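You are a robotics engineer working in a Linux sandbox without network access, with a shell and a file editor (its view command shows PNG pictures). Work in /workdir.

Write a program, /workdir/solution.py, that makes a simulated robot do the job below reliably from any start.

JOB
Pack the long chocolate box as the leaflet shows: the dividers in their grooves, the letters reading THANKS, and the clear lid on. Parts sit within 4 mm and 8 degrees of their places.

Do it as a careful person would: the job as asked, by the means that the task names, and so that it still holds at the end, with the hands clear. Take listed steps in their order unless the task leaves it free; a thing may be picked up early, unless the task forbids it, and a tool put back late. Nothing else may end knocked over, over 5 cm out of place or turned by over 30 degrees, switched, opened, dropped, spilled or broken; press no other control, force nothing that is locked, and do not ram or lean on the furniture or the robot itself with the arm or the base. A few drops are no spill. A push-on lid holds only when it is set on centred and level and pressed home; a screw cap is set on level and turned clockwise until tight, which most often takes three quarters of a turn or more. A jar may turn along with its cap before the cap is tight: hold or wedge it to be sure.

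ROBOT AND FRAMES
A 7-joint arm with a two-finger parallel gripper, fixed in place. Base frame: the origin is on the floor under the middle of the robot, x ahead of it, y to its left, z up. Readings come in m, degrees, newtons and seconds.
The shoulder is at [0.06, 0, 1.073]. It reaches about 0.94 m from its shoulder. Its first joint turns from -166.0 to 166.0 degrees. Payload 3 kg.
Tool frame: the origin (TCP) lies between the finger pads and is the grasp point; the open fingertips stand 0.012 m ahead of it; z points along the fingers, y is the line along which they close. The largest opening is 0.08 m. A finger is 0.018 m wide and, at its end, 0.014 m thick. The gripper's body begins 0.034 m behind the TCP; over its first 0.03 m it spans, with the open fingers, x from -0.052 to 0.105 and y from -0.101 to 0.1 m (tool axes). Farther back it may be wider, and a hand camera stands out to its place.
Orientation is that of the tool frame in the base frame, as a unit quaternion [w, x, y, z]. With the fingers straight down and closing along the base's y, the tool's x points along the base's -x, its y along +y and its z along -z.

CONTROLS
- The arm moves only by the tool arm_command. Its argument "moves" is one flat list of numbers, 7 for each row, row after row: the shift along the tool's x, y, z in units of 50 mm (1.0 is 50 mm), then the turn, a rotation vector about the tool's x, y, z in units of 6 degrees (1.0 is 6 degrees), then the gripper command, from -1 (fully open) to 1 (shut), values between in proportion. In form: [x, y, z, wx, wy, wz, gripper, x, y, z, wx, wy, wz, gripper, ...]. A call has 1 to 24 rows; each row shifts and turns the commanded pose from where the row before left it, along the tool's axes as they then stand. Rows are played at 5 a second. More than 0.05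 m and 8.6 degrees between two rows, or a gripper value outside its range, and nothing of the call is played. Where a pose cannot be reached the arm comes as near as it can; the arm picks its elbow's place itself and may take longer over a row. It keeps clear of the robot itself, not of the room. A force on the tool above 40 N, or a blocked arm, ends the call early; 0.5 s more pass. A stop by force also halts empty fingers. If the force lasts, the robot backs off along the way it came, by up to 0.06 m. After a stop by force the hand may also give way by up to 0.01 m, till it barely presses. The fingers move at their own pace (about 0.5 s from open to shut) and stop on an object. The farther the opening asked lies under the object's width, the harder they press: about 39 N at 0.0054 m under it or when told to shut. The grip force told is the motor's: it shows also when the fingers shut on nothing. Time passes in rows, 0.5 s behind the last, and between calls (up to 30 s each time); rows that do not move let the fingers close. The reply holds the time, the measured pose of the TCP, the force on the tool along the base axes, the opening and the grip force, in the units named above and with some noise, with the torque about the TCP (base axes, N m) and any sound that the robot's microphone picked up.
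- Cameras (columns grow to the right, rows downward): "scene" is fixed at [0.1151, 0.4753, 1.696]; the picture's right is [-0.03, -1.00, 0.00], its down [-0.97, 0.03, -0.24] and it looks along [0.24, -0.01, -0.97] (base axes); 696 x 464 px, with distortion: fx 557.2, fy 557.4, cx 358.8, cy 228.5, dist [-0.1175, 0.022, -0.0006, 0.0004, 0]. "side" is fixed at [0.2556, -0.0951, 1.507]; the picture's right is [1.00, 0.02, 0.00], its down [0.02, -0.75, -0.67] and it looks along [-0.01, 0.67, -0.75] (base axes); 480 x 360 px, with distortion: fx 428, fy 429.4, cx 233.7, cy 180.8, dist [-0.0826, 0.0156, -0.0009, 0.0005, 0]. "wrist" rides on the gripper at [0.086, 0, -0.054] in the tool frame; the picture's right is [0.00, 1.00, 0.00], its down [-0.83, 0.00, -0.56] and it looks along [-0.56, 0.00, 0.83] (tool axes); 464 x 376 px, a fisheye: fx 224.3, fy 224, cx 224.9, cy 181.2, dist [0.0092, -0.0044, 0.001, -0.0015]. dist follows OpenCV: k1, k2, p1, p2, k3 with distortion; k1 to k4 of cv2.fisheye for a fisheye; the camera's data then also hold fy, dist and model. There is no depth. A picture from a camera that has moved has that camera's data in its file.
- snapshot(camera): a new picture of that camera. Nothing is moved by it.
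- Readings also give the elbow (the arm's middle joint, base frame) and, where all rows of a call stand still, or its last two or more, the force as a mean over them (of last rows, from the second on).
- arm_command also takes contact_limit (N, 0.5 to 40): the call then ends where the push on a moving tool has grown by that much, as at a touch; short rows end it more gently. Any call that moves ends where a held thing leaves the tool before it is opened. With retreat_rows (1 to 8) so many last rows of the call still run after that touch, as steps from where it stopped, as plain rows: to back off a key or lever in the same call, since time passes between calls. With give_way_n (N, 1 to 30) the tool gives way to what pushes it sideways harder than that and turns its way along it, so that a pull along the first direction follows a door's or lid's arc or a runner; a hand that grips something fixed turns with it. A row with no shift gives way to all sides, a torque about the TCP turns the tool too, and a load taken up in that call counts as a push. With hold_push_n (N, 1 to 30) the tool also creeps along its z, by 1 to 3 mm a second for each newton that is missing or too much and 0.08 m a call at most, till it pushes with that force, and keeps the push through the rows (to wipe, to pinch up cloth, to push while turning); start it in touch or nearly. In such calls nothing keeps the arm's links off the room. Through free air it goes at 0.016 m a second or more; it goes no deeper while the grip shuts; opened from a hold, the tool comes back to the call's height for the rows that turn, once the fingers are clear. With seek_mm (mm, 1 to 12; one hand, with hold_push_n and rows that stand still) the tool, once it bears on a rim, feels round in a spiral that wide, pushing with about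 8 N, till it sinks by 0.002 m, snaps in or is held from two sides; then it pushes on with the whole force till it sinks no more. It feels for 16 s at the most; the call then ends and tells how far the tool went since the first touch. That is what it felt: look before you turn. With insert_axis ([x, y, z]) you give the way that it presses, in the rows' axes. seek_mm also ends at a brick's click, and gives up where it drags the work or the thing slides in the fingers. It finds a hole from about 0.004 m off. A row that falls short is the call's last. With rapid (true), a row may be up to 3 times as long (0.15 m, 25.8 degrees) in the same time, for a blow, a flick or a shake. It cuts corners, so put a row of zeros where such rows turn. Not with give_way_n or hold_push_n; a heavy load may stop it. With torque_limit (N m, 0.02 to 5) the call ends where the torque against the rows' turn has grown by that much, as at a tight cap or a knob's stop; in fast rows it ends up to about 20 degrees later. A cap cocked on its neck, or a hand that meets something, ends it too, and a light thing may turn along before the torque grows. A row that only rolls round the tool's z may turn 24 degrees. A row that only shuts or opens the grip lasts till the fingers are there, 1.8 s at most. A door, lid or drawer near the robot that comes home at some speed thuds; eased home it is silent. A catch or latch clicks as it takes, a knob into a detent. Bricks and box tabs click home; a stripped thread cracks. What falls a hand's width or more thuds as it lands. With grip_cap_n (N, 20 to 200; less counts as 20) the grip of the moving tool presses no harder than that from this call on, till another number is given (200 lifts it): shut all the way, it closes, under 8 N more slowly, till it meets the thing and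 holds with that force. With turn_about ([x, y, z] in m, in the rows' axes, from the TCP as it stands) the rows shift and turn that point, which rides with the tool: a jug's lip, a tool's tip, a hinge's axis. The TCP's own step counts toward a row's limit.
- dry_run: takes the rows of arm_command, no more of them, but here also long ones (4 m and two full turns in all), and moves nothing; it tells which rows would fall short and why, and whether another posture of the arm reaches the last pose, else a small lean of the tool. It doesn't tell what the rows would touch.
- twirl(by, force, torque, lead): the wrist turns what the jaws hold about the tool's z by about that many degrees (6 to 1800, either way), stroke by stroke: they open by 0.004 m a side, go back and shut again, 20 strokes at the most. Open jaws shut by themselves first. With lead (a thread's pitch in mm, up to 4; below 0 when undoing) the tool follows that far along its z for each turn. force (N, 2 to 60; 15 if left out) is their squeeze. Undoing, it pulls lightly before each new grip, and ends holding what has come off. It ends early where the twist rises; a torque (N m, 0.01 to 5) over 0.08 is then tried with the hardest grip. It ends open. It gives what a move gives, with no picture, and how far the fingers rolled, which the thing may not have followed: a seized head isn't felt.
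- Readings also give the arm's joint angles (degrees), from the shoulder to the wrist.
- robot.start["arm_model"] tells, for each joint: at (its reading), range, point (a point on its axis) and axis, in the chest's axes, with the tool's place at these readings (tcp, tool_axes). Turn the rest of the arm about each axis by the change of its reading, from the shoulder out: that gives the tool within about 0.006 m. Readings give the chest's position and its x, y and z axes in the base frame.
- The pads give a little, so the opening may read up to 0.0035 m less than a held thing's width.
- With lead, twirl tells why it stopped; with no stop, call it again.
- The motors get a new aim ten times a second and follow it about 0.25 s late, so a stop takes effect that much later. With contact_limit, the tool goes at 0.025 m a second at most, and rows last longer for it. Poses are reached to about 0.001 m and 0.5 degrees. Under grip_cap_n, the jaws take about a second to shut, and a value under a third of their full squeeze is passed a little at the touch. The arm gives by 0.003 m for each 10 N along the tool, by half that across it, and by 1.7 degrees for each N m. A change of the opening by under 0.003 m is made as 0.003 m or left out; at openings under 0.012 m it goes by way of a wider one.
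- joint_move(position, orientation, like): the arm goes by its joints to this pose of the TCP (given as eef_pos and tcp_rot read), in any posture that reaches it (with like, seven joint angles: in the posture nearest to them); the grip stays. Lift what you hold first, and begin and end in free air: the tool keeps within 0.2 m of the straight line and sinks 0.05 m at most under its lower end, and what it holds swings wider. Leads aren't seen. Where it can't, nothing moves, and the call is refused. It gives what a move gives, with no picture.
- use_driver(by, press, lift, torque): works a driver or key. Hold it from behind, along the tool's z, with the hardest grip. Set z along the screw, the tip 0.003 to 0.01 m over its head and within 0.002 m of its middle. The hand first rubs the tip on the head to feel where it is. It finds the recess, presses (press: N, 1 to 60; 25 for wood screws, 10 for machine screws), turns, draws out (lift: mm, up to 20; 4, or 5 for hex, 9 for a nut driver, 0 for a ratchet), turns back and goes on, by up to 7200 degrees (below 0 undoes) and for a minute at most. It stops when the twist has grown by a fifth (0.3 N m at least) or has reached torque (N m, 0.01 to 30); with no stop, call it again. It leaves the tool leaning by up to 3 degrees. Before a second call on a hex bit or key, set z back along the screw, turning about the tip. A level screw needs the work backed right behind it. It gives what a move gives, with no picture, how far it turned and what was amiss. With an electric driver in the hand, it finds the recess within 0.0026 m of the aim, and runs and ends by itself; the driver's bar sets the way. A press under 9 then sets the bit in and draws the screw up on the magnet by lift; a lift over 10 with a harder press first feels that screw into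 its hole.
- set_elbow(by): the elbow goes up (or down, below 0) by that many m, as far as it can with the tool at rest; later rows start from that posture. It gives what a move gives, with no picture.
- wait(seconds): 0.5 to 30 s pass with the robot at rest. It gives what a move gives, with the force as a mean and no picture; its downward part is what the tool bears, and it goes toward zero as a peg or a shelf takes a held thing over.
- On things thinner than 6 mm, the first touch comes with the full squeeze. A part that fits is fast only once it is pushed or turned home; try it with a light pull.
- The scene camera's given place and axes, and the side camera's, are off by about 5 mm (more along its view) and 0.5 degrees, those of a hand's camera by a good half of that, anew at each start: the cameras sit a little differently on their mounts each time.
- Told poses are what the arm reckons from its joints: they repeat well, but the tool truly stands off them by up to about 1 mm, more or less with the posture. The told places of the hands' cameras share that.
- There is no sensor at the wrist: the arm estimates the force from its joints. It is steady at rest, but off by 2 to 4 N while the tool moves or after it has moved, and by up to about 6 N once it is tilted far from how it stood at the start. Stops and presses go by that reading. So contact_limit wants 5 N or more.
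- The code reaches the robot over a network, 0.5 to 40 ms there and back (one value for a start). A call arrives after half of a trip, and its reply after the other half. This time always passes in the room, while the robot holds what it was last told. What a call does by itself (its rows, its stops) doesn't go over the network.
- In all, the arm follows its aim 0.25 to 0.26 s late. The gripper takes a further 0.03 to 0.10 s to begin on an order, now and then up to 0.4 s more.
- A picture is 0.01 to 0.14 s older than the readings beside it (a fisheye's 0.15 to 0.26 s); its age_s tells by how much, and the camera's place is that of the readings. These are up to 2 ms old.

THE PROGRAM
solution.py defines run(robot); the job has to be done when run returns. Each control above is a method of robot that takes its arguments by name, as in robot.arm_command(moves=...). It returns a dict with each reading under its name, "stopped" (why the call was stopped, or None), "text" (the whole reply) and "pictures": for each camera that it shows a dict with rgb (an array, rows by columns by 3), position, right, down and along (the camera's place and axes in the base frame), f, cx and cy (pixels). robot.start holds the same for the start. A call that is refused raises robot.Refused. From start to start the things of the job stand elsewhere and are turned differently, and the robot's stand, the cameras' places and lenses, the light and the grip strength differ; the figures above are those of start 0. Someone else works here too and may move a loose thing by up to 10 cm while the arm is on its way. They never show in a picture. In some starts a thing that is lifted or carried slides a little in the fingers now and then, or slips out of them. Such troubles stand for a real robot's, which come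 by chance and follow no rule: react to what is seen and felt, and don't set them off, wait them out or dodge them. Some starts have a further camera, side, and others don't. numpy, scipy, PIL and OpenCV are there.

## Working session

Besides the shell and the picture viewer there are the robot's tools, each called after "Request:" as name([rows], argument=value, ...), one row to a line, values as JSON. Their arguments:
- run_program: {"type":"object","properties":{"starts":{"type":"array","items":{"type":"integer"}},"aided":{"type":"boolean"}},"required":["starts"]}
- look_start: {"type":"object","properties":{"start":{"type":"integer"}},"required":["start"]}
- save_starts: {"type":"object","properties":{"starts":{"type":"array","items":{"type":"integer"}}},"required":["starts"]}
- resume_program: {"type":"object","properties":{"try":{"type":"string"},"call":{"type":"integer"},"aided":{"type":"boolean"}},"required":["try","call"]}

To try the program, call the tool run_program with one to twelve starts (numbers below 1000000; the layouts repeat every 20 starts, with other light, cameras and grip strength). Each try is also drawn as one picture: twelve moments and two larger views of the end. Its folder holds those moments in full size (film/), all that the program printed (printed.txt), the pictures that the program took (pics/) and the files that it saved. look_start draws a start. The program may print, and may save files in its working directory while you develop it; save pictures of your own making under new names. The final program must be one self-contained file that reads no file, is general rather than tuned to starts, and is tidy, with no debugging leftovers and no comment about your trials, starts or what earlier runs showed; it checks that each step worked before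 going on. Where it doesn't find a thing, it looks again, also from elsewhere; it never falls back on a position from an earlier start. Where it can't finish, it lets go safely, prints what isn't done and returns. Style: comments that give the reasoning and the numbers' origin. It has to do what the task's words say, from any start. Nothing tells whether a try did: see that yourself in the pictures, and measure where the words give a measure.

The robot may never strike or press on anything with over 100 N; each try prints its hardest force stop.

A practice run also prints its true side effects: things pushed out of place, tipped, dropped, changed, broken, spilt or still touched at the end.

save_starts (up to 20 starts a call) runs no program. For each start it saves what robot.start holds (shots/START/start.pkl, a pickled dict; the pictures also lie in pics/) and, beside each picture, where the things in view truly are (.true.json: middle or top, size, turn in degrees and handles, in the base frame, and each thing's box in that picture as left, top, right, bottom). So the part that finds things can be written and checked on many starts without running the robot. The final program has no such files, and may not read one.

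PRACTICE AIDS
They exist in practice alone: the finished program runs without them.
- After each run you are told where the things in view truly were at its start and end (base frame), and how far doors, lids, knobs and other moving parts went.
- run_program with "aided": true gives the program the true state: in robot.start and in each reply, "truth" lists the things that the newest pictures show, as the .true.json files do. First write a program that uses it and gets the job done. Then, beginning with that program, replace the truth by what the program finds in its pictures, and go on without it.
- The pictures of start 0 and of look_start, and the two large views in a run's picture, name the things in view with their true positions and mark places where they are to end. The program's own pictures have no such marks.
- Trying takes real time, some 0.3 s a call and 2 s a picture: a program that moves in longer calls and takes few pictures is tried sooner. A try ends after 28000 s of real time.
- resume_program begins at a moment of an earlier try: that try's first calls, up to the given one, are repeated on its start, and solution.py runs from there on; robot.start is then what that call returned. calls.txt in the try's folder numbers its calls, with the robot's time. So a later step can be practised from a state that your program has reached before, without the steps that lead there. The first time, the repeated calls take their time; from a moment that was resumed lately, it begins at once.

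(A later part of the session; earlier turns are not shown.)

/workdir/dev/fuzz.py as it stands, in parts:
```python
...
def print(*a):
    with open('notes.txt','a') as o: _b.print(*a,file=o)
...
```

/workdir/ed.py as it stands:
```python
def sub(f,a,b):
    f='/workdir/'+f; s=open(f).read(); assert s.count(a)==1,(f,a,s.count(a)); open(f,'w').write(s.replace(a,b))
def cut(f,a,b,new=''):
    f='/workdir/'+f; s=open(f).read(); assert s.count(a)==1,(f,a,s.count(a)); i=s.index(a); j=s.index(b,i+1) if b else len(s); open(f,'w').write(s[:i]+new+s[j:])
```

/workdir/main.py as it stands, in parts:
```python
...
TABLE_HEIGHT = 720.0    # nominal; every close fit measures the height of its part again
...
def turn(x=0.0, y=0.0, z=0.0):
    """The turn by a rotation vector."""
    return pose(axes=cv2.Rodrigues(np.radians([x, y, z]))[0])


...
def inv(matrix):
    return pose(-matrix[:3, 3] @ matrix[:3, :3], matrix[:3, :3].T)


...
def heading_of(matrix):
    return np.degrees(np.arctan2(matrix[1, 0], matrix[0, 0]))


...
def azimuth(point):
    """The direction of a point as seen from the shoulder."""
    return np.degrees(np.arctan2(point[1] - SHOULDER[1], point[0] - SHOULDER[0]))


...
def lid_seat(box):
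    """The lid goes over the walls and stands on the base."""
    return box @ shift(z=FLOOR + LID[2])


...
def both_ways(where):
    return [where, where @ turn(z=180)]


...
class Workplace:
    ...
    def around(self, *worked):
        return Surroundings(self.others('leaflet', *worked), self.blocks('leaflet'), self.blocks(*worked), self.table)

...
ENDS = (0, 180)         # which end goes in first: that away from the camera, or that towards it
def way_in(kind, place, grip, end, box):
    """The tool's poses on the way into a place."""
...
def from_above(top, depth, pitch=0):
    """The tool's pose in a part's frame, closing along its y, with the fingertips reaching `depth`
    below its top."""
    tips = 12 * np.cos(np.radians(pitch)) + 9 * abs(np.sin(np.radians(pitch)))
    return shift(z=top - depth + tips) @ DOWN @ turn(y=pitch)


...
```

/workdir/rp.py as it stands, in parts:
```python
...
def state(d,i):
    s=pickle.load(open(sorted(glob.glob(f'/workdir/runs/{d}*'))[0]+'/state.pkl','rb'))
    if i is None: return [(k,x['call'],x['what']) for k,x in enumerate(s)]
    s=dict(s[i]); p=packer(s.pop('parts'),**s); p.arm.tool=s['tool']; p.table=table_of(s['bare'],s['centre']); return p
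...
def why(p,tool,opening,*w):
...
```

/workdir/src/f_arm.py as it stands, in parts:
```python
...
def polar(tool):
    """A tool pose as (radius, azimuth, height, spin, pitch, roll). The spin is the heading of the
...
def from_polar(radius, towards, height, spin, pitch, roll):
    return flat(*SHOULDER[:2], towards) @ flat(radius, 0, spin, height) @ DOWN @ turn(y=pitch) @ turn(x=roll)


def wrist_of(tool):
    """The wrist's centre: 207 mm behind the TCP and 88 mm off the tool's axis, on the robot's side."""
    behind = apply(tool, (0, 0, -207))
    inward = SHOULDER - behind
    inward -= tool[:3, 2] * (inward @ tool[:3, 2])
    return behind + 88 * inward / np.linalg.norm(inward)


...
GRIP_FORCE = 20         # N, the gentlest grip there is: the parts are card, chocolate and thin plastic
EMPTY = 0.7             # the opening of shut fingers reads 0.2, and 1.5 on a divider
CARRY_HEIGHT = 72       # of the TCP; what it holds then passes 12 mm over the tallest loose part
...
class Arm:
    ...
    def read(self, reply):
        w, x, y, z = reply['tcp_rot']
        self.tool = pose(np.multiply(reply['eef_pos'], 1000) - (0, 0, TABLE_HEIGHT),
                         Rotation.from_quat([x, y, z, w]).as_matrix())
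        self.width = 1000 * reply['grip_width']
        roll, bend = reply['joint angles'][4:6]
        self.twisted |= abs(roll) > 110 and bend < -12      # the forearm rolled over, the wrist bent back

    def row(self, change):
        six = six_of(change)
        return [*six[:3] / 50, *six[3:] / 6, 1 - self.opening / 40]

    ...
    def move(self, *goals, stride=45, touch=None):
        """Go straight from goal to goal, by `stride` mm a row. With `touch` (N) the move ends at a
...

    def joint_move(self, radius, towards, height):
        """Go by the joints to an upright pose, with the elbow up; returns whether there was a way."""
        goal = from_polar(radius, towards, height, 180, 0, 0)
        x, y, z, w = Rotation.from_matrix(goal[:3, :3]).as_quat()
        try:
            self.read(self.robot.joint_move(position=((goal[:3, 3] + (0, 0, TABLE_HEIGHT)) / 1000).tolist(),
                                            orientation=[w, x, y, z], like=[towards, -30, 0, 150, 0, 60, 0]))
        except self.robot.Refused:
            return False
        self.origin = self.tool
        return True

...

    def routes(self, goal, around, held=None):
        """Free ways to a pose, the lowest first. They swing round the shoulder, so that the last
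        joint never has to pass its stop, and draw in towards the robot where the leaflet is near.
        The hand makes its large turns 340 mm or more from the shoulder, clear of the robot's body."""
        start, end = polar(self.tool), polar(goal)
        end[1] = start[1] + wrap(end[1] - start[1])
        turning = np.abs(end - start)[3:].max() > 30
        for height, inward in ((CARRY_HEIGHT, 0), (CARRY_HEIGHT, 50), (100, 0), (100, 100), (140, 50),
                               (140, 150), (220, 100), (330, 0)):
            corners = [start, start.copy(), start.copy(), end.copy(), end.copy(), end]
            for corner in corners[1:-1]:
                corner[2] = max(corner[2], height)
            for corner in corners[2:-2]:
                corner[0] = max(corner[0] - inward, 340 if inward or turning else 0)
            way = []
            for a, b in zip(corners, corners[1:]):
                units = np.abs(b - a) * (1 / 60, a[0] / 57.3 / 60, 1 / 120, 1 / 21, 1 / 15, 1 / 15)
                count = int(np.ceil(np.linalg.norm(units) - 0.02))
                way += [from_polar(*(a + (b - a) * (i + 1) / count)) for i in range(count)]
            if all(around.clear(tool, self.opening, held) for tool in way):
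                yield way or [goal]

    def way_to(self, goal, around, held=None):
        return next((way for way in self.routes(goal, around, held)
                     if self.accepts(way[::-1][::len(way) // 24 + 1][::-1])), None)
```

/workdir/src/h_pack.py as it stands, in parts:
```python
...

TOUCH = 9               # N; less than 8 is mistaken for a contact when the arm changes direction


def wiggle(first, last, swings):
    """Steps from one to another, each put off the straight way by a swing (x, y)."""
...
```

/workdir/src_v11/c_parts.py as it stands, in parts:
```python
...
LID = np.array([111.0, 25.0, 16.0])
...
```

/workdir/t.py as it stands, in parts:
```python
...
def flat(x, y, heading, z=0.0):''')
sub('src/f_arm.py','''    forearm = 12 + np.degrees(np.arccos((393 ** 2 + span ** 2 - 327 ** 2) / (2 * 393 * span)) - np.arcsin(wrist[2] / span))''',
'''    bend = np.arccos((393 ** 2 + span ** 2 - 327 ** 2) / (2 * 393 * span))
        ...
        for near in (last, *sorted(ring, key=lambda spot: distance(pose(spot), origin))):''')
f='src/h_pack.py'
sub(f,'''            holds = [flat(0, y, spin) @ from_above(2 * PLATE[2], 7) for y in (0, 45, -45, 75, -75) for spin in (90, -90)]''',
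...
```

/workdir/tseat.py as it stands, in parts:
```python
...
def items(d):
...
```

Request:
run_program(starts=[262])

```text
start 262: the program ran to its end; ended at 1 s after 25 calls; force stops 0; side effects: none; picture: runs/061_start262/film.png
truly, at the start (base frame, m): long chocolate box middle [0.061, 0.703, 0.729], turned 57.0 degrees; card divider middle [0.105, 0.545, 0.743], turned -32.0 degrees; card divider middle [0.124, 0.576, 0.743], turned -32.0 degrees; card divider middle [0.143, 0.606, 0.743], turned -32.0 degrees; card divider middle [0.163, 0.637, 0.743], turned -32.0 degrees; card divider middle [0.182, 0.667, 0.743], turned -32.0 degrees; pink letter chocolate middle [0.231, 0.572, 0.732], turned 83.0 degrees; yellow letter chocolate middle [0.449, 0.281, 0.738], turned 99.0 degrees; green letter chocolate middle [0.312, 0.501, 0.732], turned 12.0 degrees; blue letter chocolate middle [0.268, 0.378, 0.732], turned -72.0 degrees; orange letter chocolate middle [0.231, 0.429, 0.732], turned 36.0 degrees; purple letter chocolate middle [0.547, 0.508, 0.732], turned -171.0 degrees; clear chocolate box lid middle [0.363, 0.622, 0.736], turned -42.0 degrees
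truly, at the end (base frame, m): long chocolate box middle [0.061, 0.703, 0.729], turned 57.0 degrees; card divider middle [0.105, 0.545, 0.743], turned -32.0 degrees; card divider middle [0.124, 0.576, 0.743], turned -32.0 degrees; card divider middle [0.143, 0.606, 0.743], turned -32.0 degrees; card divider middle [0.163, 0.637, 0.743], turned -32.0 degrees; card divider middle [0.182, 0.667, 0.743], turned -32.0 degrees; pink letter chocolate middle [0.231, 0.572, 0.732], turned 83.0 degrees; yellow letter chocolate middle [0.449, 0.281, 0.738], turned 99.0 degrees; green letter chocolate middle [0.312, 0.501, 0.732], turned 12.0 degrees; blue letter chocolate middle [0.268, 0.378, 0.732], turned -72.0 degrees; orange letter chocolate middle [0.231, 0.429, 0.732], turned 36.0 degrees; purple letter chocolate middle [0.547, 0.508, 0.732], turned -171.0 degrees; clear chocolate box lid middle [0.363, 0.622, 0.736], turned -42.0 degrees
17, 18, 19, 20 (row 2: the arm would meet the robot's body; short by 0.099 m and 25.0 degrees; another posture of the arm reaches the la
(190, 380, 400) (200, 1050, 90) would fall short: row 2, 3, 4, 5, 6, 7, 8, 9, 10, 11, 12, 13, 14, 15, 16, 17, 18, 19, 20 (row 2: the arm would meet the robot's body; short by 0.099 m and 25.0 degrees; another posture of the arm reaches the la
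(160, 420, 400) (250, 1080, 90) would fall short: row 6, 7, 8, 9, 10, 11, 12, 13, 14, 15, 16, 17, 18, 19, 20 (row 6: the arm would meet the robot's body; short by 0.151 m and 23.0 degrees; another posture of the arm reaches the last pose)
(160, 420, 400) (250, 1000, 75) would fall short: row 6, 7, 8, 9, 10, 11, 12, 13, 14, 15, 16, 17, 18, 19, 20 (row 6: the arm would meet the robot's body; short by 0.133 m and 20.0 degrees; another posture of the arm reaches the last pose)
(160, 420, 400) (220, 900, 45) would fall short: row 6, 7, 8, 9, 10, 11, 12, 13, 14, 15, 16, 17, 18, 19, 20 (row 6: the arm would meet the robot's body; short by 0.135 m and 18.0 degrees; another posture of the arm reaches the last pose)
(160, 420, 400) (150, 850, 20) would fall short: row 5, 6, 7, 8, 9, 10, 11, 12, 13, 14, 15, 16, 17, 18, 19, 20 (row 5: the arm would meet the robot's body; short by 0.034 m and 4.0 degrees; another posture of the arm reaches the last pose)
(160, 420, 400) (300, 1000, 90) would fall short: row 6, 7, 8, 9, 10, 11, 12, 13, 14, 15, 16, 17, 18, 19, 20 (row 6: the arm would meet the robot's body; short by 0.076 m and 14.0 degrees; another posture of the arm reaches the last pose)
(160, 420, 400) (200, 1050, 90) would fall short: row 5, 6, 7, 8, 9, 10, 11, 12, 13, 14, 15, 16, 17, 18, 19, 20 (row 5: the arm would meet the robot's body; short by 0.016 m and 3.0 degrees; another posture of the arm reaches the last pose)
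(175, 400, 550) (250, 1080, 90) every row is in reach
(175, 400, 550) (250, 1000, 75) every row is in reach
(175, 400, 550) (220, 900, 45) would fall short: row 7, 8, 9, 10, 11, 12, 13, 14, 15, 16, 17, 18, 19, 20 (row 7: the arm would meet the robot's body; short by 0.007 m and 1.0 degrees; another posture of the arm reaches the last pose)
(175, 400, 550) (150, 850, 20) would fall short: row 7, 8, 9, 10, 11, 12, 13, 14, 15, 16, 17, 18, 19, 20 (row 7: the arm would meet the robot's body; short by 0.047 m and 8.0 degrees; another posture of the arm reaches the last pose)
(175, 400, 550) (300, 1000, 90) every row is in reach
(175, 400, 550) (200, 1050, 90) every row is in reach
```

```bash
cd /workdir && sed 's/, [0-9, ]* (row/ (row/' runs/061_start262/printed.txt | cut -c1-260
```

```text
[431.11994851 120.3597537  331.9         59.75483782  -0.
   0.        ]
it found no way there; nothing moved
(175, 400, 400) (250, 1080, 90) every row is in reach
(175, 400, 400) (250, 1000, 75) every row is in reach
(175, 400, 400) (220, 900, 45) would fall short: row 7 (row 7: the arm would meet the robot's body; short by 0.004 m and 1.0 degrees; another posture of the arm reaches the last pose)
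(175, 400, 400) (150, 850, 20) would fall short: row 7 (row 7: the arm would meet the robot's body; short by 0.027 m and 3.0 degrees; another posture of the arm reaches the last pose)
(175, 400, 400) (300, 1000, 90) every row is in reach
(175, 400, 400) (200, 1050, 90) would fall short: row 7 (row 7: the arm would meet the robot's body; short by 0.068 m and 11.0 degrees; another posture of the arm reaches the last pose)
(190, 380, 400) (250, 1080, 90) would fall short: row 2 (row 2: the arm would meet the robot's body; short by 0.099 m and 25.0 degrees; another posture of the arm reaches the la
(190, 380, 400) (250, 1000, 75) would fall short: row 2 (row 2: the arm would meet the robot's body; short by 0.099 m and 25.0 degrees; another posture of the arm reaches the la
(190, 380, 400) (220, 900, 45) would fall short: row 2 (row 2: the arm would meet the robot's body; short by 0.099 m and 25.0 degrees; another posture of the arm reaches the la
(190, 380, 400) (150, 850, 20) would fall short: row 2 (row 2: the arm would meet the robot's body; short by 0.099 m and 25.0 degrees; another posture of the arm reaches the la
(190, 380, 400) (300, 1000, 90) would fall short: row 2 (row 2: the arm would meet the robot's body; short by 0.099 m and 25.0 degrees; another posture of the arm reaches the la
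(190, 380, 400) (200, 1050, 90) would fall short: row 2 (row 2: the arm would meet the robot's body; short by 0.099 m and 25.0 degrees; another posture of the arm reaches the la
(160, 420, 400) (250, 1080, 90) would fall short: row 6 (row 6: the arm would meet the robot's body; short by 0.151 m and 23.0 degrees; another posture of the arm reaches the last pose)
(160, 420, 400) (250, 1000, 75) would fall short: row 6 (row 6: the arm would meet the robot's body; short by 0.133 m and 20.0 degrees; another posture of the arm reaches the last pose)
(160, 420, 400) (220, 900, 45) would fall short: row 6 (row 6: the arm would meet the robot's body; short by 0.135 m and 18.0 degrees; another posture of the arm reaches the last pose)
(160, 420, 400) (150, 850, 20) would fall short: row 5 (row 5: the arm would meet the robot's body; short by 0.034 m and 4.0 degrees; another posture of the arm reaches the last pose)
(160, 420, 400) (300, 1000, 90) would fall short: row 6 (row 6: the arm would meet the robot's body; short by 0.076 m and 14.0 degrees; another posture of the arm reaches the last pose)
(160, 420, 400) (200, 1050, 90) would fall short: row 5 (row 5: the arm would meet the robot's body; short by 0.016 m and 3.0 degrees; another posture of the arm reaches the last pose)
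(175, 400, 550) (250, 1080, 90) every row is in reach
(175, 400, 550) (250, 1000, 75) every row is in reach
(175, 400, 550) (220, 900, 45) would fall short: row 7 (row 7: the arm would meet the robot's body; short by 0.007 m and 1.0 degrees; another posture of the arm reaches the last pose)
(175, 400, 550) (150, 850, 20) would fall short: row 7 (row 7: the arm would meet the robot's body; short by 0.047 m and 8.0 degrees; another posture of the arm reaches the last pose)
(175, 400, 550) (300, 1000, 90) every row is in reach
(175, 400, 550) (200, 1050, 90) every row is in reach
```

```bash
cd /workdir && python - <<'E'
from ed import *
f='src/f_arm.py'
cut(f,'    def joint_move(self, radius','    def routes(self','''    def straighten(self):
        """Go by the joints to an upright pose with the elbow up, rising all the way to higher than
        the leaflet, and well short of the mast. Returns whether there was a way."""
        towards = float(np.clip(azimuth(self.tool[:3, 3]), -90, 90))
        for radius, height in product((350, 420), (380, 440)):
            goal = from_polar(radius, towards, height, 180, 0, 0)
            x, y, z, w = Rotation.from_matrix(goal[:3, :3]).as_quat()
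            with suppress(self.robot.Refused):
                self.read(self.robot.joint_move(position=((goal[:3, 3] + (0, 0, TABLE_HEIGHT)) / 1000).tolist(),
                                                orientation=[w, x, y, z], like=[towards, -30, 0, 150, 0, 60, 0]))
                self.origin = self.tool
                return True
        return False

    def unhook(self):
        """The forearm may begin on the far side of the mast on the robot's stand, which pictures
        show at 140 degrees and 850 mm high. The way out is to swing clear of it, stretch up and
        turn round over its top, slowly, since the room is not known there. Returns whether it did."""
        for behind, height in product((175, 170, 182), (550, 400)):
            way = polar_way([polar(self.tool), (400, behind, height, 120, 0, 0), (280, behind, 1000, 180, -80, 0),
                             (280, 60, 1000, 180, -80, 0), (400, 60, 400, 180, 0, 0)])
            if self.accepts(way):
                return self.move(*way, touch=2 * TOUCH)
        return False

    def untwist(self):
        """Rows leave the arm in an odd posture, such as a flipped wrist, in which it reaches little."""
        if not self.straighten() and self.unhook():
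            self.straighten()
        self.twisted = False

    def accepts(self, way):
        """Whether the arm itself finds a way in reach, at up to 24 poses along it."""
        goals = way[::-1][::len(way) // 24 + 1][::-1]
        rows = [self.row(inv(a) @ b) for a, b in zip([self.tool, *goals], goals)]
        try:
            return not self.robot.dry_run(moves=[float(x) for row in rows for x in row]).get('would fall short')
        except self.robot.Refused:
            return False

''')
cut(f,'''            way = []
            for a, b in zip(corners''','            if all(around.clear','''            way = polar_way(corners)
''')
sub(f,'''        return next((way for way in self.routes(goal, around, held)
                     if self.accepts(way[::-1][::len(way) // 24 + 1][::-1])), None)
''','''        return next(filter(self.accepts, self.routes(goal, around, held)), None)
''')
sub(f,'''def wrist_of(tool):''','''def polar_way(corners):
    """Poses from corner to corner, given as by polar(), in steps of some 60 mm or 20 degrees."""
    way = []
    for a, b in zip(np.array(corners), np.array(corners[1:])):
        units = np.abs(b - a) * (1 / 60, a[0] / 57.3 / 60, 1 / 120, 1 / 21, 1 / 15, 1 / 15)
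        count = int(np.ceil(np.linalg.norm(units) - 0.02))
        way += [from_polar(*(a + (b - a) * (i + 1) / count)) for i in range(count)]
    return way


def wrist_of(tool):''')
sub('src/h_pack.py','''
TOUCH = 9               # N; less than 8 is mistaken for a contact when the arm changes direction

''','')
sub(f,'''EMPTY = 0.7 ''','''TOUCH = 9               # N; less than 8 is mistaken for a contact when the arm changes direction
EMPTY = 0.7 ''')
E
head -8 src/h_pack.py; python build.py log
```

```text
# ------------------------------------------------------------------------------------------ job

def wiggle(first, last, swings):
    """Steps from one to another, each put off the straight way by a swing (x, y)."""
    return np.linspace(first, last, len(swings)) + np.pad(swings, ((0, 0), (0, 4)))
```

Request:
run_program(starts=[262,302])

```text
start 262: the program ran to its end; ended at 558 s after 388 calls; force stops 0; side effects: none; picture: runs/062_start262/film.png
truly, at the start (base frame, m): long chocolate box middle [0.061, 0.703, 0.729], turned 57.0 degrees; card divider middle [0.105, 0.545, 0.743], turned -32.0 degrees; card divider middle [0.124, 0.576, 0.743], turned -32.0 degrees; card divider middle [0.143, 0.606, 0.743], turned -32.0 degrees; card divider middle [0.163, 0.637, 0.743], turned -32.0 degrees; card divider middle [0.182, 0.667, 0.743], turned -32.0 degrees; pink letter chocolate middle [0.231, 0.572, 0.732], turned 83.0 degrees; yellow letter chocolate middle [0.449, 0.281, 0.738], turned 99.0 degrees; green letter chocolate middle [0.312, 0.501, 0.732], turned 12.0 degrees; blue letter chocolate middle [0.268, 0.378, 0.732], turned -72.0 degrees; orange letter chocolate middle [0.231, 0.429, 0.732], turned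 36.0 degrees; purple letter chocolate middle [0.547, 0.508, 0.732], turned -171.0 degrees; clear chocolate box lid middle [0.363, 0.622, 0.736], turned -42.0 degrees
truly, at the end (base frame, m): long chocolate box middle [0.06, 0.709, 0.729], turned 57.0 degrees; card divider middle [0.099, 0.768, 0.737], turned -33.0 degrees; card divider middle [0.079, 0.738, 0.737], turned -33.0 degrees; card divider middle [0.06, 0.709, 0.737], turned -33.0 degrees; card divider middle [0.04, 0.679, 0.737], turned -33.0 degrees; card divider middle [0.021, 0.649, 0.737], turned -33.0 degrees; pink letter chocolate middle [0.108, 0.783, 0.736], turned -123.0 degrees; yellow letter chocolate middle [0.09, 0.754, 0.736], turned -122.0 degrees; green letter chocolate middle [0.07, 0.723, 0.736], turned -123.0 degrees; blue letter chocolate middle [0.049, 0.694, 0.736], turned -123.0 degrees; orange letter chocolate middle [0.031, 0.665, 0.736], turned -124.0 degrees; purple letter chocolate middle [0.011, 0.636, 0.736], turned -123.0 degrees; clear chocolate box lid middle [0.06, 0.708, 0.74], turned 57.0 degrees; divider rack middle [0.143, 0.606, 0.729], turned -32.0 degrees; chocolate leaflet middle [0.434, 0.759, 0.853], turned -46.0 degrees
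truly, parts that move: top small-parts cabinet drawer slides from 0 (shut) to 315 (open) mm: 0 at the start, 0 to 0 on the way, 0 at the end
The box is packed.

start 302: the program ran to its end; ended at 546 s after 385 calls; force stops 0; side effects: none; picture: runs/062_start302/film.png
truly, at the start (base frame, m): long chocolate box middle [0.061, 0.703, 0.729], turned 57.0 degrees; card divider middle [0.105, 0.545, 0.743], turned -32.0 degrees; card divider middle [0.124, 0.576, 0.743], turned -32.0 degrees; card divider middle [0.143, 0.606, 0.743], turned -32.0 degrees; card divider middle [0.163, 0.637, 0.743], turned -32.0 degrees; card divider middle [0.182, 0.667, 0.743], turned -32.0 degrees; pink letter chocolate middle [0.231, 0.572, 0.732], turned 83.0 degrees; yellow letter chocolate middle [0.449, 0.281, 0.738], turned 99.0 degrees; green letter chocolate middle [0.312, 0.501, 0.732], turned 12.0 degrees; blue letter chocolate middle [0.268, 0.378, 0.732], turned -72.0 degrees; orange letter chocolate middle [0.231, 0.429, 0.732], turned 36.0 degrees; purple letter chocolate middle [0.547, 0.508, 0.732], turned -171.0 degrees; clear chocolate box lid middle [0.363, 0.622, 0.736], turned -42.0 degrees
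truly, at the end (base frame, m): long chocolate box middle [0.058, 0.705, 0.729], turned 58.0 degrees; card divider middle [0.096, 0.765, 0.737], turned -32.0 degrees; card divider middle [0.077, 0.735, 0.737], turned -32.0 degrees; card divider middle [0.058, 0.704, 0.737], turned -32.0 degrees; card divider middle [0.039, 0.674, 0.737], turned -33.0 degrees; card divider middle [0.02, 0.645, 0.737], turned -32.0 degrees; pink letter chocolate middle [0.106, 0.78, 0.736], turned -122.0 degrees; yellow letter chocolate middle [0.086, 0.749, 0.736], turned 58.0 degrees; green letter chocolate middle [0.067, 0.72, 0.736], turned -122.0 degrees; blue letter chocolate middle [0.048, 0.69, 0.736], turned -122.0 degrees; orange letter chocolate middle [0.029, 0.659, 0.736], turned -123.0 degrees; purple letter chocolate middle [0.01, 0.629, 0.736], turned -123.0 degrees; clear chocolate box lid middle [0.058, 0.704, 0.74], turned 58.0 degrees; divider rack middle [0.145, 0.607, 0.729], turned -32.0 degrees; chocolate leaflet middle [0.434, 0.759, 0.853], turned -46.0 degrees
truly, parts that move: top small-parts cabinet drawer slides from 0 (shut) to 315 (open) mm: 0 at the start, 0 to 0 on the way, 0 at the end
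Trouble: the S is not to be seen.
The box is packed.
```

```bash
cd /workdir && head -14 runs/062_start262/trace.txt | cut -c1-260; echo; head -14 runs/062_start302/trace.txt | cut -c1-260; cat rp.py; ls *.py dev
```

```text
1 pic0 arm_command survey/move rows=2 t=0.9 p=[-0.1577, 0.3721, 1.0519] f=[0.1, -0.2, 0.0] w=0.08 J5=[53, -40, 60, 139, 37, 68, 91]   
      miss [-0.2  0.1  0.   0.   0.   0.1]
2 pic0 dry_run survey/look_from/go/untwist/untwist/unhook/accepts rows=17 t=None p=None f=None w=None J5=[0]   
3 pic0 arm_command survey/look_from/go/untwist/untwist/unhook/move rows=24 t=29.9 p=[-0.2783, 0.0308, 1.4947] f=[0.8, 1.9, -0.4] w=0.08 J5=[95, -64, 24, 103, 41, 95, -12]   
4 pic0 arm_command survey/look_from/go/untwist/untwist/unhook/move rows=24 t=57.7 p=[0.0952, 0.2785, 1.7191] f=[1.5, 2.0, -3.0] w=0.08 J5=[56, -47, 6, 93, 28, 56, -16]   
5 pic0 arm_command survey/look_from/go/untwist/untwist/unhook/move rows=21 t=87.4 p=[0.2602, 0.3463, 1.1194] f=[0.2, 0.2, 0.5] w=0.08 J5=[40, -30, 18, 140, 9, 69, -8]   
      miss [-0.  -0.2  0.6 -0.1 -0.2 -0.1]
6 pic0 joint_move survey/look_from/go/untwist/untwist/straighten rows=0 t=88.6 p=[0.2355, 0.3029, 1.0996] f=[0.3, -0.4, -0.7] w=0.08 J5=[58, -37, 1, 149, 1, 68, -1]   
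7 pic0 dry_run survey/look_from/go/way_to/accepts rows=5 t=None p=None f=None w=None J5=[0]   
8 pic0 arm_command survey/look_from/go/move rows=11 t=91.4 p=[0.049, 0.5292, 1.0308] f=[-0.4, -0.9, -1.2] w=0.08 J5=[70, 8, 20, 113, 2, 74, 17]   
      miss [ 0.6  0.5 -0.7 -0.1 -0.1 -0.1]
9 pic1 snapshot survey/look_from rows=0 t=None p=None f=None w=None J5=[0]   
10 pic1 dry_run survey/look_from/go/way_to/accepts rows=3 t=None p=None f=None w=None J5=[0]   
11 pic1 arm_command survey/look_from/go/move rows=7 t=93.4 p=[0.2173, 0.5054, 1.0298] f=[0.1, -0.7, -0.1] w=0.08 J5=[60, 8, 14, 112, -2, 75, 1]   

1 pic0 arm_command survey/move rows=2 t=0.9 p=[-0.1655, 0.3757, 1.0381] f=[0.1, 0.1, -0.1] w=0.0801 J5=[51, -40, 64, 139, 39, 67, 90]   
      miss [-0.2  0.1  0.   0.   0.   0. ]
2 pic0 dry_run survey/look_from/go/untwist/untwist/unhook/accepts rows=17 t=None p=None f=None w=None J5=[0]   
3 pic0 arm_command survey/look_from/go/untwist/untwist/unhook/move rows=24 t=30.0 p=[-0.2783, 0.0294, 1.4949] f=[-0.5, -1.0, -1.5] w=0.0801 J5=[104, -60, 25, 104, 34, 90, -7]   
4 pic0 arm_command survey/look_from/go/untwist/untwist/unhook/move rows=24 t=57.7 p=[0.0945, 0.2771, 1.7203] f=[-1.3, -1.2, 0.2] w=0.0801 J5=[67, -46, 4, 94, 18, 54, -10]   
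5 pic0 arm_command survey/look_from/go/untwist/untwist/unhook/move rows=21 t=87.4 p=[0.2607, 0.3452, 1.1197] f=[-0.5, -0.2, 0.2] w=0.0801 J5=[51, -28, 8, 140, 4, 69, -4]   
      miss [ 0.7 -1.2  0.3  0.1 -0.1 -0. ]
6 pic0 joint_move survey/look_from/go/untwist/untwist/straighten rows=0 t=88.5 p=[0.2361, 0.3025, 1.0998] f=[-0.3, 0.4, 0.0] w=0.0801 J5=[58, -37, 1, 149, 1, 68, -1]   
7 pic0 dry_run survey/look_from/go/way_to/accepts rows=5 t=None p=None f=None w=None J5=[0]   
8 pic0 arm_command survey/look_from/go/move rows=11 t=91.2 p=[-0.0042, 0.505, 1.0308] f=[-0.5, 1.9, -0.2] w=0.0801 J5=[72, 4, 24, 117, 3, 73, 17]   
      miss [-0.3  0.2 -0.9 -0.3  0.3  0. ]
9 pic1 snapshot survey/look_from rows=0 t=None p=None f=None w=None J5=[0]   
10 pic1 dry_run survey/look_from/go/way_to/accepts rows=3 t=None p=None f=None w=None J5=[0]   
11 pic1 arm_command survey/look_from/go/move rows=7 t=93.3 p=[0.1658, 0.497, 1.0301] f=[-0.7, 1.2, 0.2] w=0.0801 J5=[62, 5, 17, 117, -1, 74, 1]   
from lib_dev import *
import main as M
from main import *
np.set_printoptions(suppress=True,linewidth=200)
class Run:
    def __init__(s,d):
        s.d=sorted(glob.glob(f'/workdir/runs/{d}*'))[0]; s.P=pics(s.d); f=glob.glob(s.d+'/**/fits.pkl',recursive=True); s.F=pickle.load(open(f[0],'rb')) if f else []
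    def view(s,t):
        v=View(s.P[t[0]],t[1],t[2],t[3]); v.number=t[0]; return v
    def get(s,i):
        f=s.F[i]; B=lambda l:[Block(-h,h,fr) for fr,h in l]
        m=Model.__new__(Model); m.__dict__.update(f['model']); m.blocks=B(m.blocks)
        return m,[s.view(t) for t in f['views']],f['guess'],f['sigma'],B(f['blocks']),f['reach']
    def list(s,a=0,b=None):
        for i,f in list(enumerate(s.F))[a:b]: print(i,f['caller'],[t[0] for t in f['views']],len(f['model']['points']),round(f['out'][1],2),six_of(inv(f['guess'])@f['out'][0]).round(1),'z',f['out'][0][2,3].round(1))
def overlay(m,v,W,blocks=(),k=3,pad=25,size=None):
    im=up(v.rgb.clip(0,255).astype(np.uint8),k).copy()
    i,px,n,sl=edge_profiles(m,v,W,blocks,2)
    if len(i):
        off,f=nearest_edges(sl,2)
        for p,o,ok in zip(px,off,f): cv2.circle(im,(int((p[0]+.5)*k*16-8),int((p[1]+.5)*k*16-8)),20,(0,255,0) if ok and abs(o)<.9 else (255,0,0),-1,cv2.LINE_AA,4)
    else: px=v.project(W[None,:3,3])
    if size:
        c=((px.min(0)+px.max(0))/2*k).astype(int); im=cv2.copyMakeBorder(im,size[1],size[1],size[0],size[0],0); im=im[c[1]+size[1]//2:c[1]+size[1]*3//2,c[0]+size[0]//2:c[0]+size[0]*3//2].copy()
    cv2.putText(im,str(getattr(v,'number','')),(4,16),0,.55,(255,255,0),1)
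    return im
def shows(r,idx,k=2.5,size=(800,500),cols=2):
    ims=[]
    for i in idx:
        m,vs,g,s,b,_=r.get(i); ims.append(overlay(m,vs[-1],r.F[i]['out'][0],b,k,size=size))
    save('a.png',grid(ims,cols))
class FakeArm:
    opening=80
def packer(parts,**k):
    p=Packer.__new__(Packer); p.arm=FakeArm(); p.parts=Parts(parts); p.grooves=set(); p.cells=set(); p.slots=set(range(5)); p.held=p.grip=p.table=None; p.__dict__.update(k); return p
def state(d,i):
    s=pickle.load(open(sorted(glob.glob(f'/workdir/runs/{d}*'))[0]+'/state.pkl','rb'))
    if i is None: return [(k,x['call'],x['what']) for k,x in enumerate(s)]
    s=dict(s[i]); p=packer(s.pop('parts'),**s); p.arm.tool=s['tool']; p.table=table_of(s['bare'],s['centre']); return p
def table_of(bare,centre):
    if bare is None: return None
    t=Table.__new__(Table); t.chart=Chart([],centre); t.bare=bare; t.clearing=ndimage.distance_transform_edt(bare)*2.5; t.sides=ConvexHull(t.chart.xy[bare]).equations; return t
def why(p,tool,opening,*w):
    a=p.around(*w); out=set()
    for t in (tool,hover(tool)):
        body=apply(t,HAND); f=apply(t,finger_points(opening)); pts=np.vstack([body,f])
        wr=wrist_of(t); fa=apply(flat(*wr[:2],azimuth(wr),wr[2]),FOREARM)
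        if not in_reach(t): out.add('reach')
        if a.table and a.table.overhang(pts[pts[:,2]<160]).max(initial=0)>115: out.add('edge')
        if min(b.gap(np.vstack([pts,fa])).min() for b in a.tall)<=7: out.add('leaflet')
        if f[:,2].min()<=1: out.add('tips')
        if body[:,2].min()<=6: out.add('body')
        for n in p.parts:
            if n!='leaflet' and min(b.gap(body if n in w else pts).min() for b in p.blocks(n))<=2: out.add(n)
    return '+'.join(sorted(out))
def layouts():
    L={}
    for f in sorted(glob.glob('/workdir/runs/0[3-9]*/state.pkl')):
        d=f.split('/')[-2]
        try:
            if len(state(d,None))>1: state(d,1); L[int(d.split('start')[1])%20]=d
        except Exception: pass
    return dict(sorted(L.items()))
build.py
c1.py
cs.py
drops_lib.py
ed.py
ld_lib.py
lib_dev.py
lids.py
ls.py
m1.py
m2.py
main.py
main_old.py
meas.py
mkcards.py
p1.py
p2.py
p3.py
p4.py
p5.py
rp.py
show.py
solution.py
t.py
t146.py
t2.py
t3.py
t4.py
t5.py
t7.py
t8.py
t9.py
tH.py
t_let.py
t_survey.py
tb.py
tbare.py
tc2.py
tc3.py
tcards.py
tcol.py
tcover.py
tfar.py
tfk.py
theld.py
thook.py
tj.py
tjs.py
tld.py
tlean.py
tlf.py
tlid.py
tout.py
tplan.py
tseat.py
tst.py
tst2.py

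dev:
drops.py
exp.py
exp1.py
fbox.py
fcar.py
flet.py
flid.py
fuzz.py
ins.py
jam.py
ldrop.py
lean.py
log.py
lrec.py
pinch.py
posture.py
reach.py
rec.py
snap.py
step.py
tip.py
twist.py
```

View /workdir/runs/062_start262/film.png

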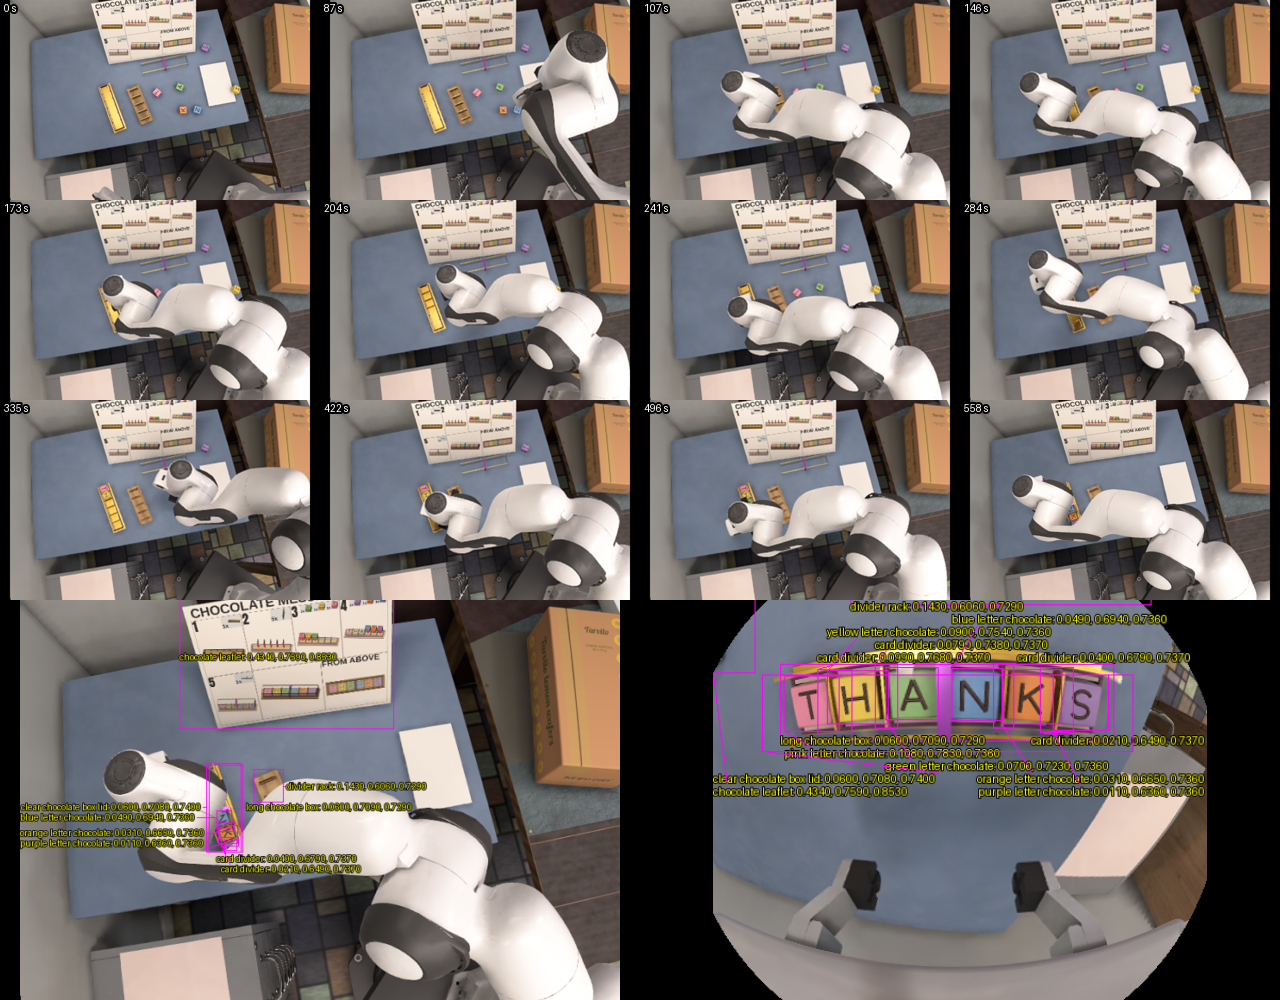

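```bash
cd /workdir && cp -r src src_v12 && cat > t.py <<'E'
from rp import *
print(state('059_start371',None))
p=state('059_start371',-1)
for n,w in p.parts.items(): print(n,w[:3,3].round(1),round(heading_of(w),1))
lid=p.parts['lid']; box=p.parts['box']
print('lid in leaflet',(inv(p.parts['leaflet'])@lid)[:3,3].round(),'box',(inv(p.parts['leaflet'])@box)[:3,3].round())
for pitch in (0,10,-10,20,-20):
    hold=from_above(LID[2],16,pitch)
    for way in (hold,turn(z=180)@hold):
        print(pitch,polar(lid@way).round(),'take:',why(p,lid@way,60,'lid'))
        for place in both_ways(lid_seat(box)):
            for end in ENDS:
                w=way_in('lid',place,inv(way),end,box)
                print('    put',polar(w[0])[3].round(),[why(p,w[i],62,'box','lid') for i in (0,2,-1)])
E
python t.py; grep -n "^LEAFLET" -B12 -A10 src/c_parts.py; cat dev/fbox.py; cat tcover.py
```

```text
[(0, 0, ('survey',)), (1, 23, ('place_divider', 0)), (2, 59, ('place_divider', 1)), (3, 83, ('place_divider', 2)), (4, 107, ('place_divider', 3)), (5, 131, ('place_divider', 4)), (6, 155, ('place_letter', 'T')), (7, 184, ('place_letter', 'H')), (8, 213, ('place_letter', 'A')), (9, 242, ('place_letter', 'N')), (10, 274, ('place_letter', 'K')), (11, 325, ('place_letter', 'S')), (12, 354, ('place_lid',))]
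leaflet [336.2 714.4   1.8] -44.4
box [255.1 580.9   0.8] -42.6
rack [107.2 673.9   0.7] -43.0
lid [324.2 623.3  16. ] -42.2
lid in leaflet [ 55. -73.  14.] box [  36. -152.   -1.]
0 [677.  67.  28. 251.   0.  -0.] take: leaflet
    put 245.0 ['', '', '']
    put 246.0 ['', '', '']
    put 66.0 ['reach', 'reach', 'reach']
    put 65.0 ['reach', 'reach', 'reach']
0 [677.  67.  28.  71.  -0.   0.] take: leaflet+reach
    put 66.0 ['reach', 'reach', 'reach']
    put 65.0 ['reach', 'reach', 'reach']
    put 245.0 ['', '', '']
    put 246.0 ['', '', '']
10 [677.  67.  29. 251.  10.  -0.] take: leaflet
    put 244.0 ['', '', '']
    put 247.0 ['', '', '']
    put 65.0 ['reach', 'reach', 'reach']
    put 66.0 ['reach', 'reach', 'reach']
10 [677.  67.  29.  71.  10.   0.] take: leaflet+reach
    put 65.0 ['reach', 'reach', 'reach']
    put 66.0 ['reach', 'reach', 'reach']
    put 244.0 ['', '', '']
    put 247.0 ['', '', '']
-10 [677.  67.  29. 251. -10.  -0.] take: leaflet
    put 246.0 ['', '', '']
    put 245.0 ['', '', '']
    put 67.0 ['reach', 'reach', 'reach']
    put 64.0 ['reach', 'reach', 'reach']
-10 [677.  67.  29.  71. -10.   0.] take: leaflet+reach
    put 67.0 ['reach', 'reach', 'reach']
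    put 64.0 ['reach', 'reach', 'reach']
    put 246.0 ['', '', '']
    put 245.0 ['', '', '']
20 [677.  67.  30. 251.  20.  -0.] take: leaflet
    put 243.0 ['', '', '']
    put 248.0 ['', '', '']
    put 64.0 ['reach', 'reach', 'reach']
    put 67.0 ['reach', 'reach', 'reach']
20 [677.  67.  30.  71.  20.   0.] take: leaflet+reach
    put 64.0 ['reach', 'reach', 'reach']
    put 67.0 ['reach', 'reach', 'reach']
    put 243.0 ['', '', '']
    put 248.0 ['', '', '']
-20 [677.  67.  30. 251. -20.  -0.] take: leaflet+lid
    put 247.0 ['', '', '']
    put 244.0 ['', '', '']
    put 68.0 ['reach', 'reach', 'reach']
    put 63.0 ['reach', 'reach', 'reach']
-20 [677.  67.  30.  71. -20.   0.] take: leaflet+lid+reach
    put 68.0 ['reach', 'reach', 'reach']
    put 63.0 ['reach', 'reach', 'reach']
    put 247.0 ['', '', '']
    put 244.0 ['', '', '']
_cg=Packer.check_grip
def _fcg(self,*a,**k):
    r=_cg(self,*a,**k)
    key=(self.held,len(self.slots))
    if key not in _SEEN and not k: _SEEN.add(key); _COUNT[0]=int(_RNG[0].integers(0,13))
    return r
Packer.check_grip=_fcg
_RNG=[None]
def _main(robot):
    p=_P[0]=Packer(robot); p.attempt(p.survey)
    _RNG[0]=np.random.default_rng(int(abs(p.parts['box'][0,3])*100))
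    for k in range(5):
        if not p.attempt(p.place_divider,k): _b.print('GAVE UP',k); return
        print('done',k,_CALL[0])
from rp import *
from multiprocessing import Pool
import time
C=pickle.load(open('cardset.pkl','rb'))
def pose_of(i):
    e=C[i]; V=[]
    for pic,m in e['views']:
        v=View(pic,80,m,1); v.balance(table_gain(v,v.tool[:2,3])); V.append(v)
    p=packer(e['parts'],slots=e['slots'])
    return find_card(V,e['near'],p.others('divider','leaflet'),e['known'])
def one(i):
    e=C[i]; card,score=P[i]; t=time.time()
    p=min((state('025_start'+n,-1) for n in ('104','106','116','119')),key=lambda p:distance(p.parts['leaflet'],e['parts']['leaflet'])); p.parts=Parts(e['parts']); p.slots=e['slots']; p.grooves=set(); p.parts['divider']=card
    plan='faces' if p.plan_by_faces(card) else next((s for s in range(3) if p.plan_by_edges(card,s)),None)
    return f"{i} {e['tag']:8} {score:.2f} miss {np.linalg.norm(card[:3,3]-e['c']):.1f} z {e['c'][2]:.0f} tilt {min(e['tilt'],180-e['tilt'])} {plan} {time.time()-t:.0f}s"
if __name__=='__main__':
    cv2.setNumThreads(1); print(len(C),[e['tag'] for e in C][:5])
    if not os.path.exists('cardposes.pkl'):
        with Pool(2) as Q: pickle.dump(Q.map(pose_of,range(len(C))),open('cardposes.pkl','wb'))
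    P=pickle.load(open('cardposes.pkl','rb'))
    with Pool(2) as Q: print('\n'.join(Q.map(one,range(len(C)))))
```

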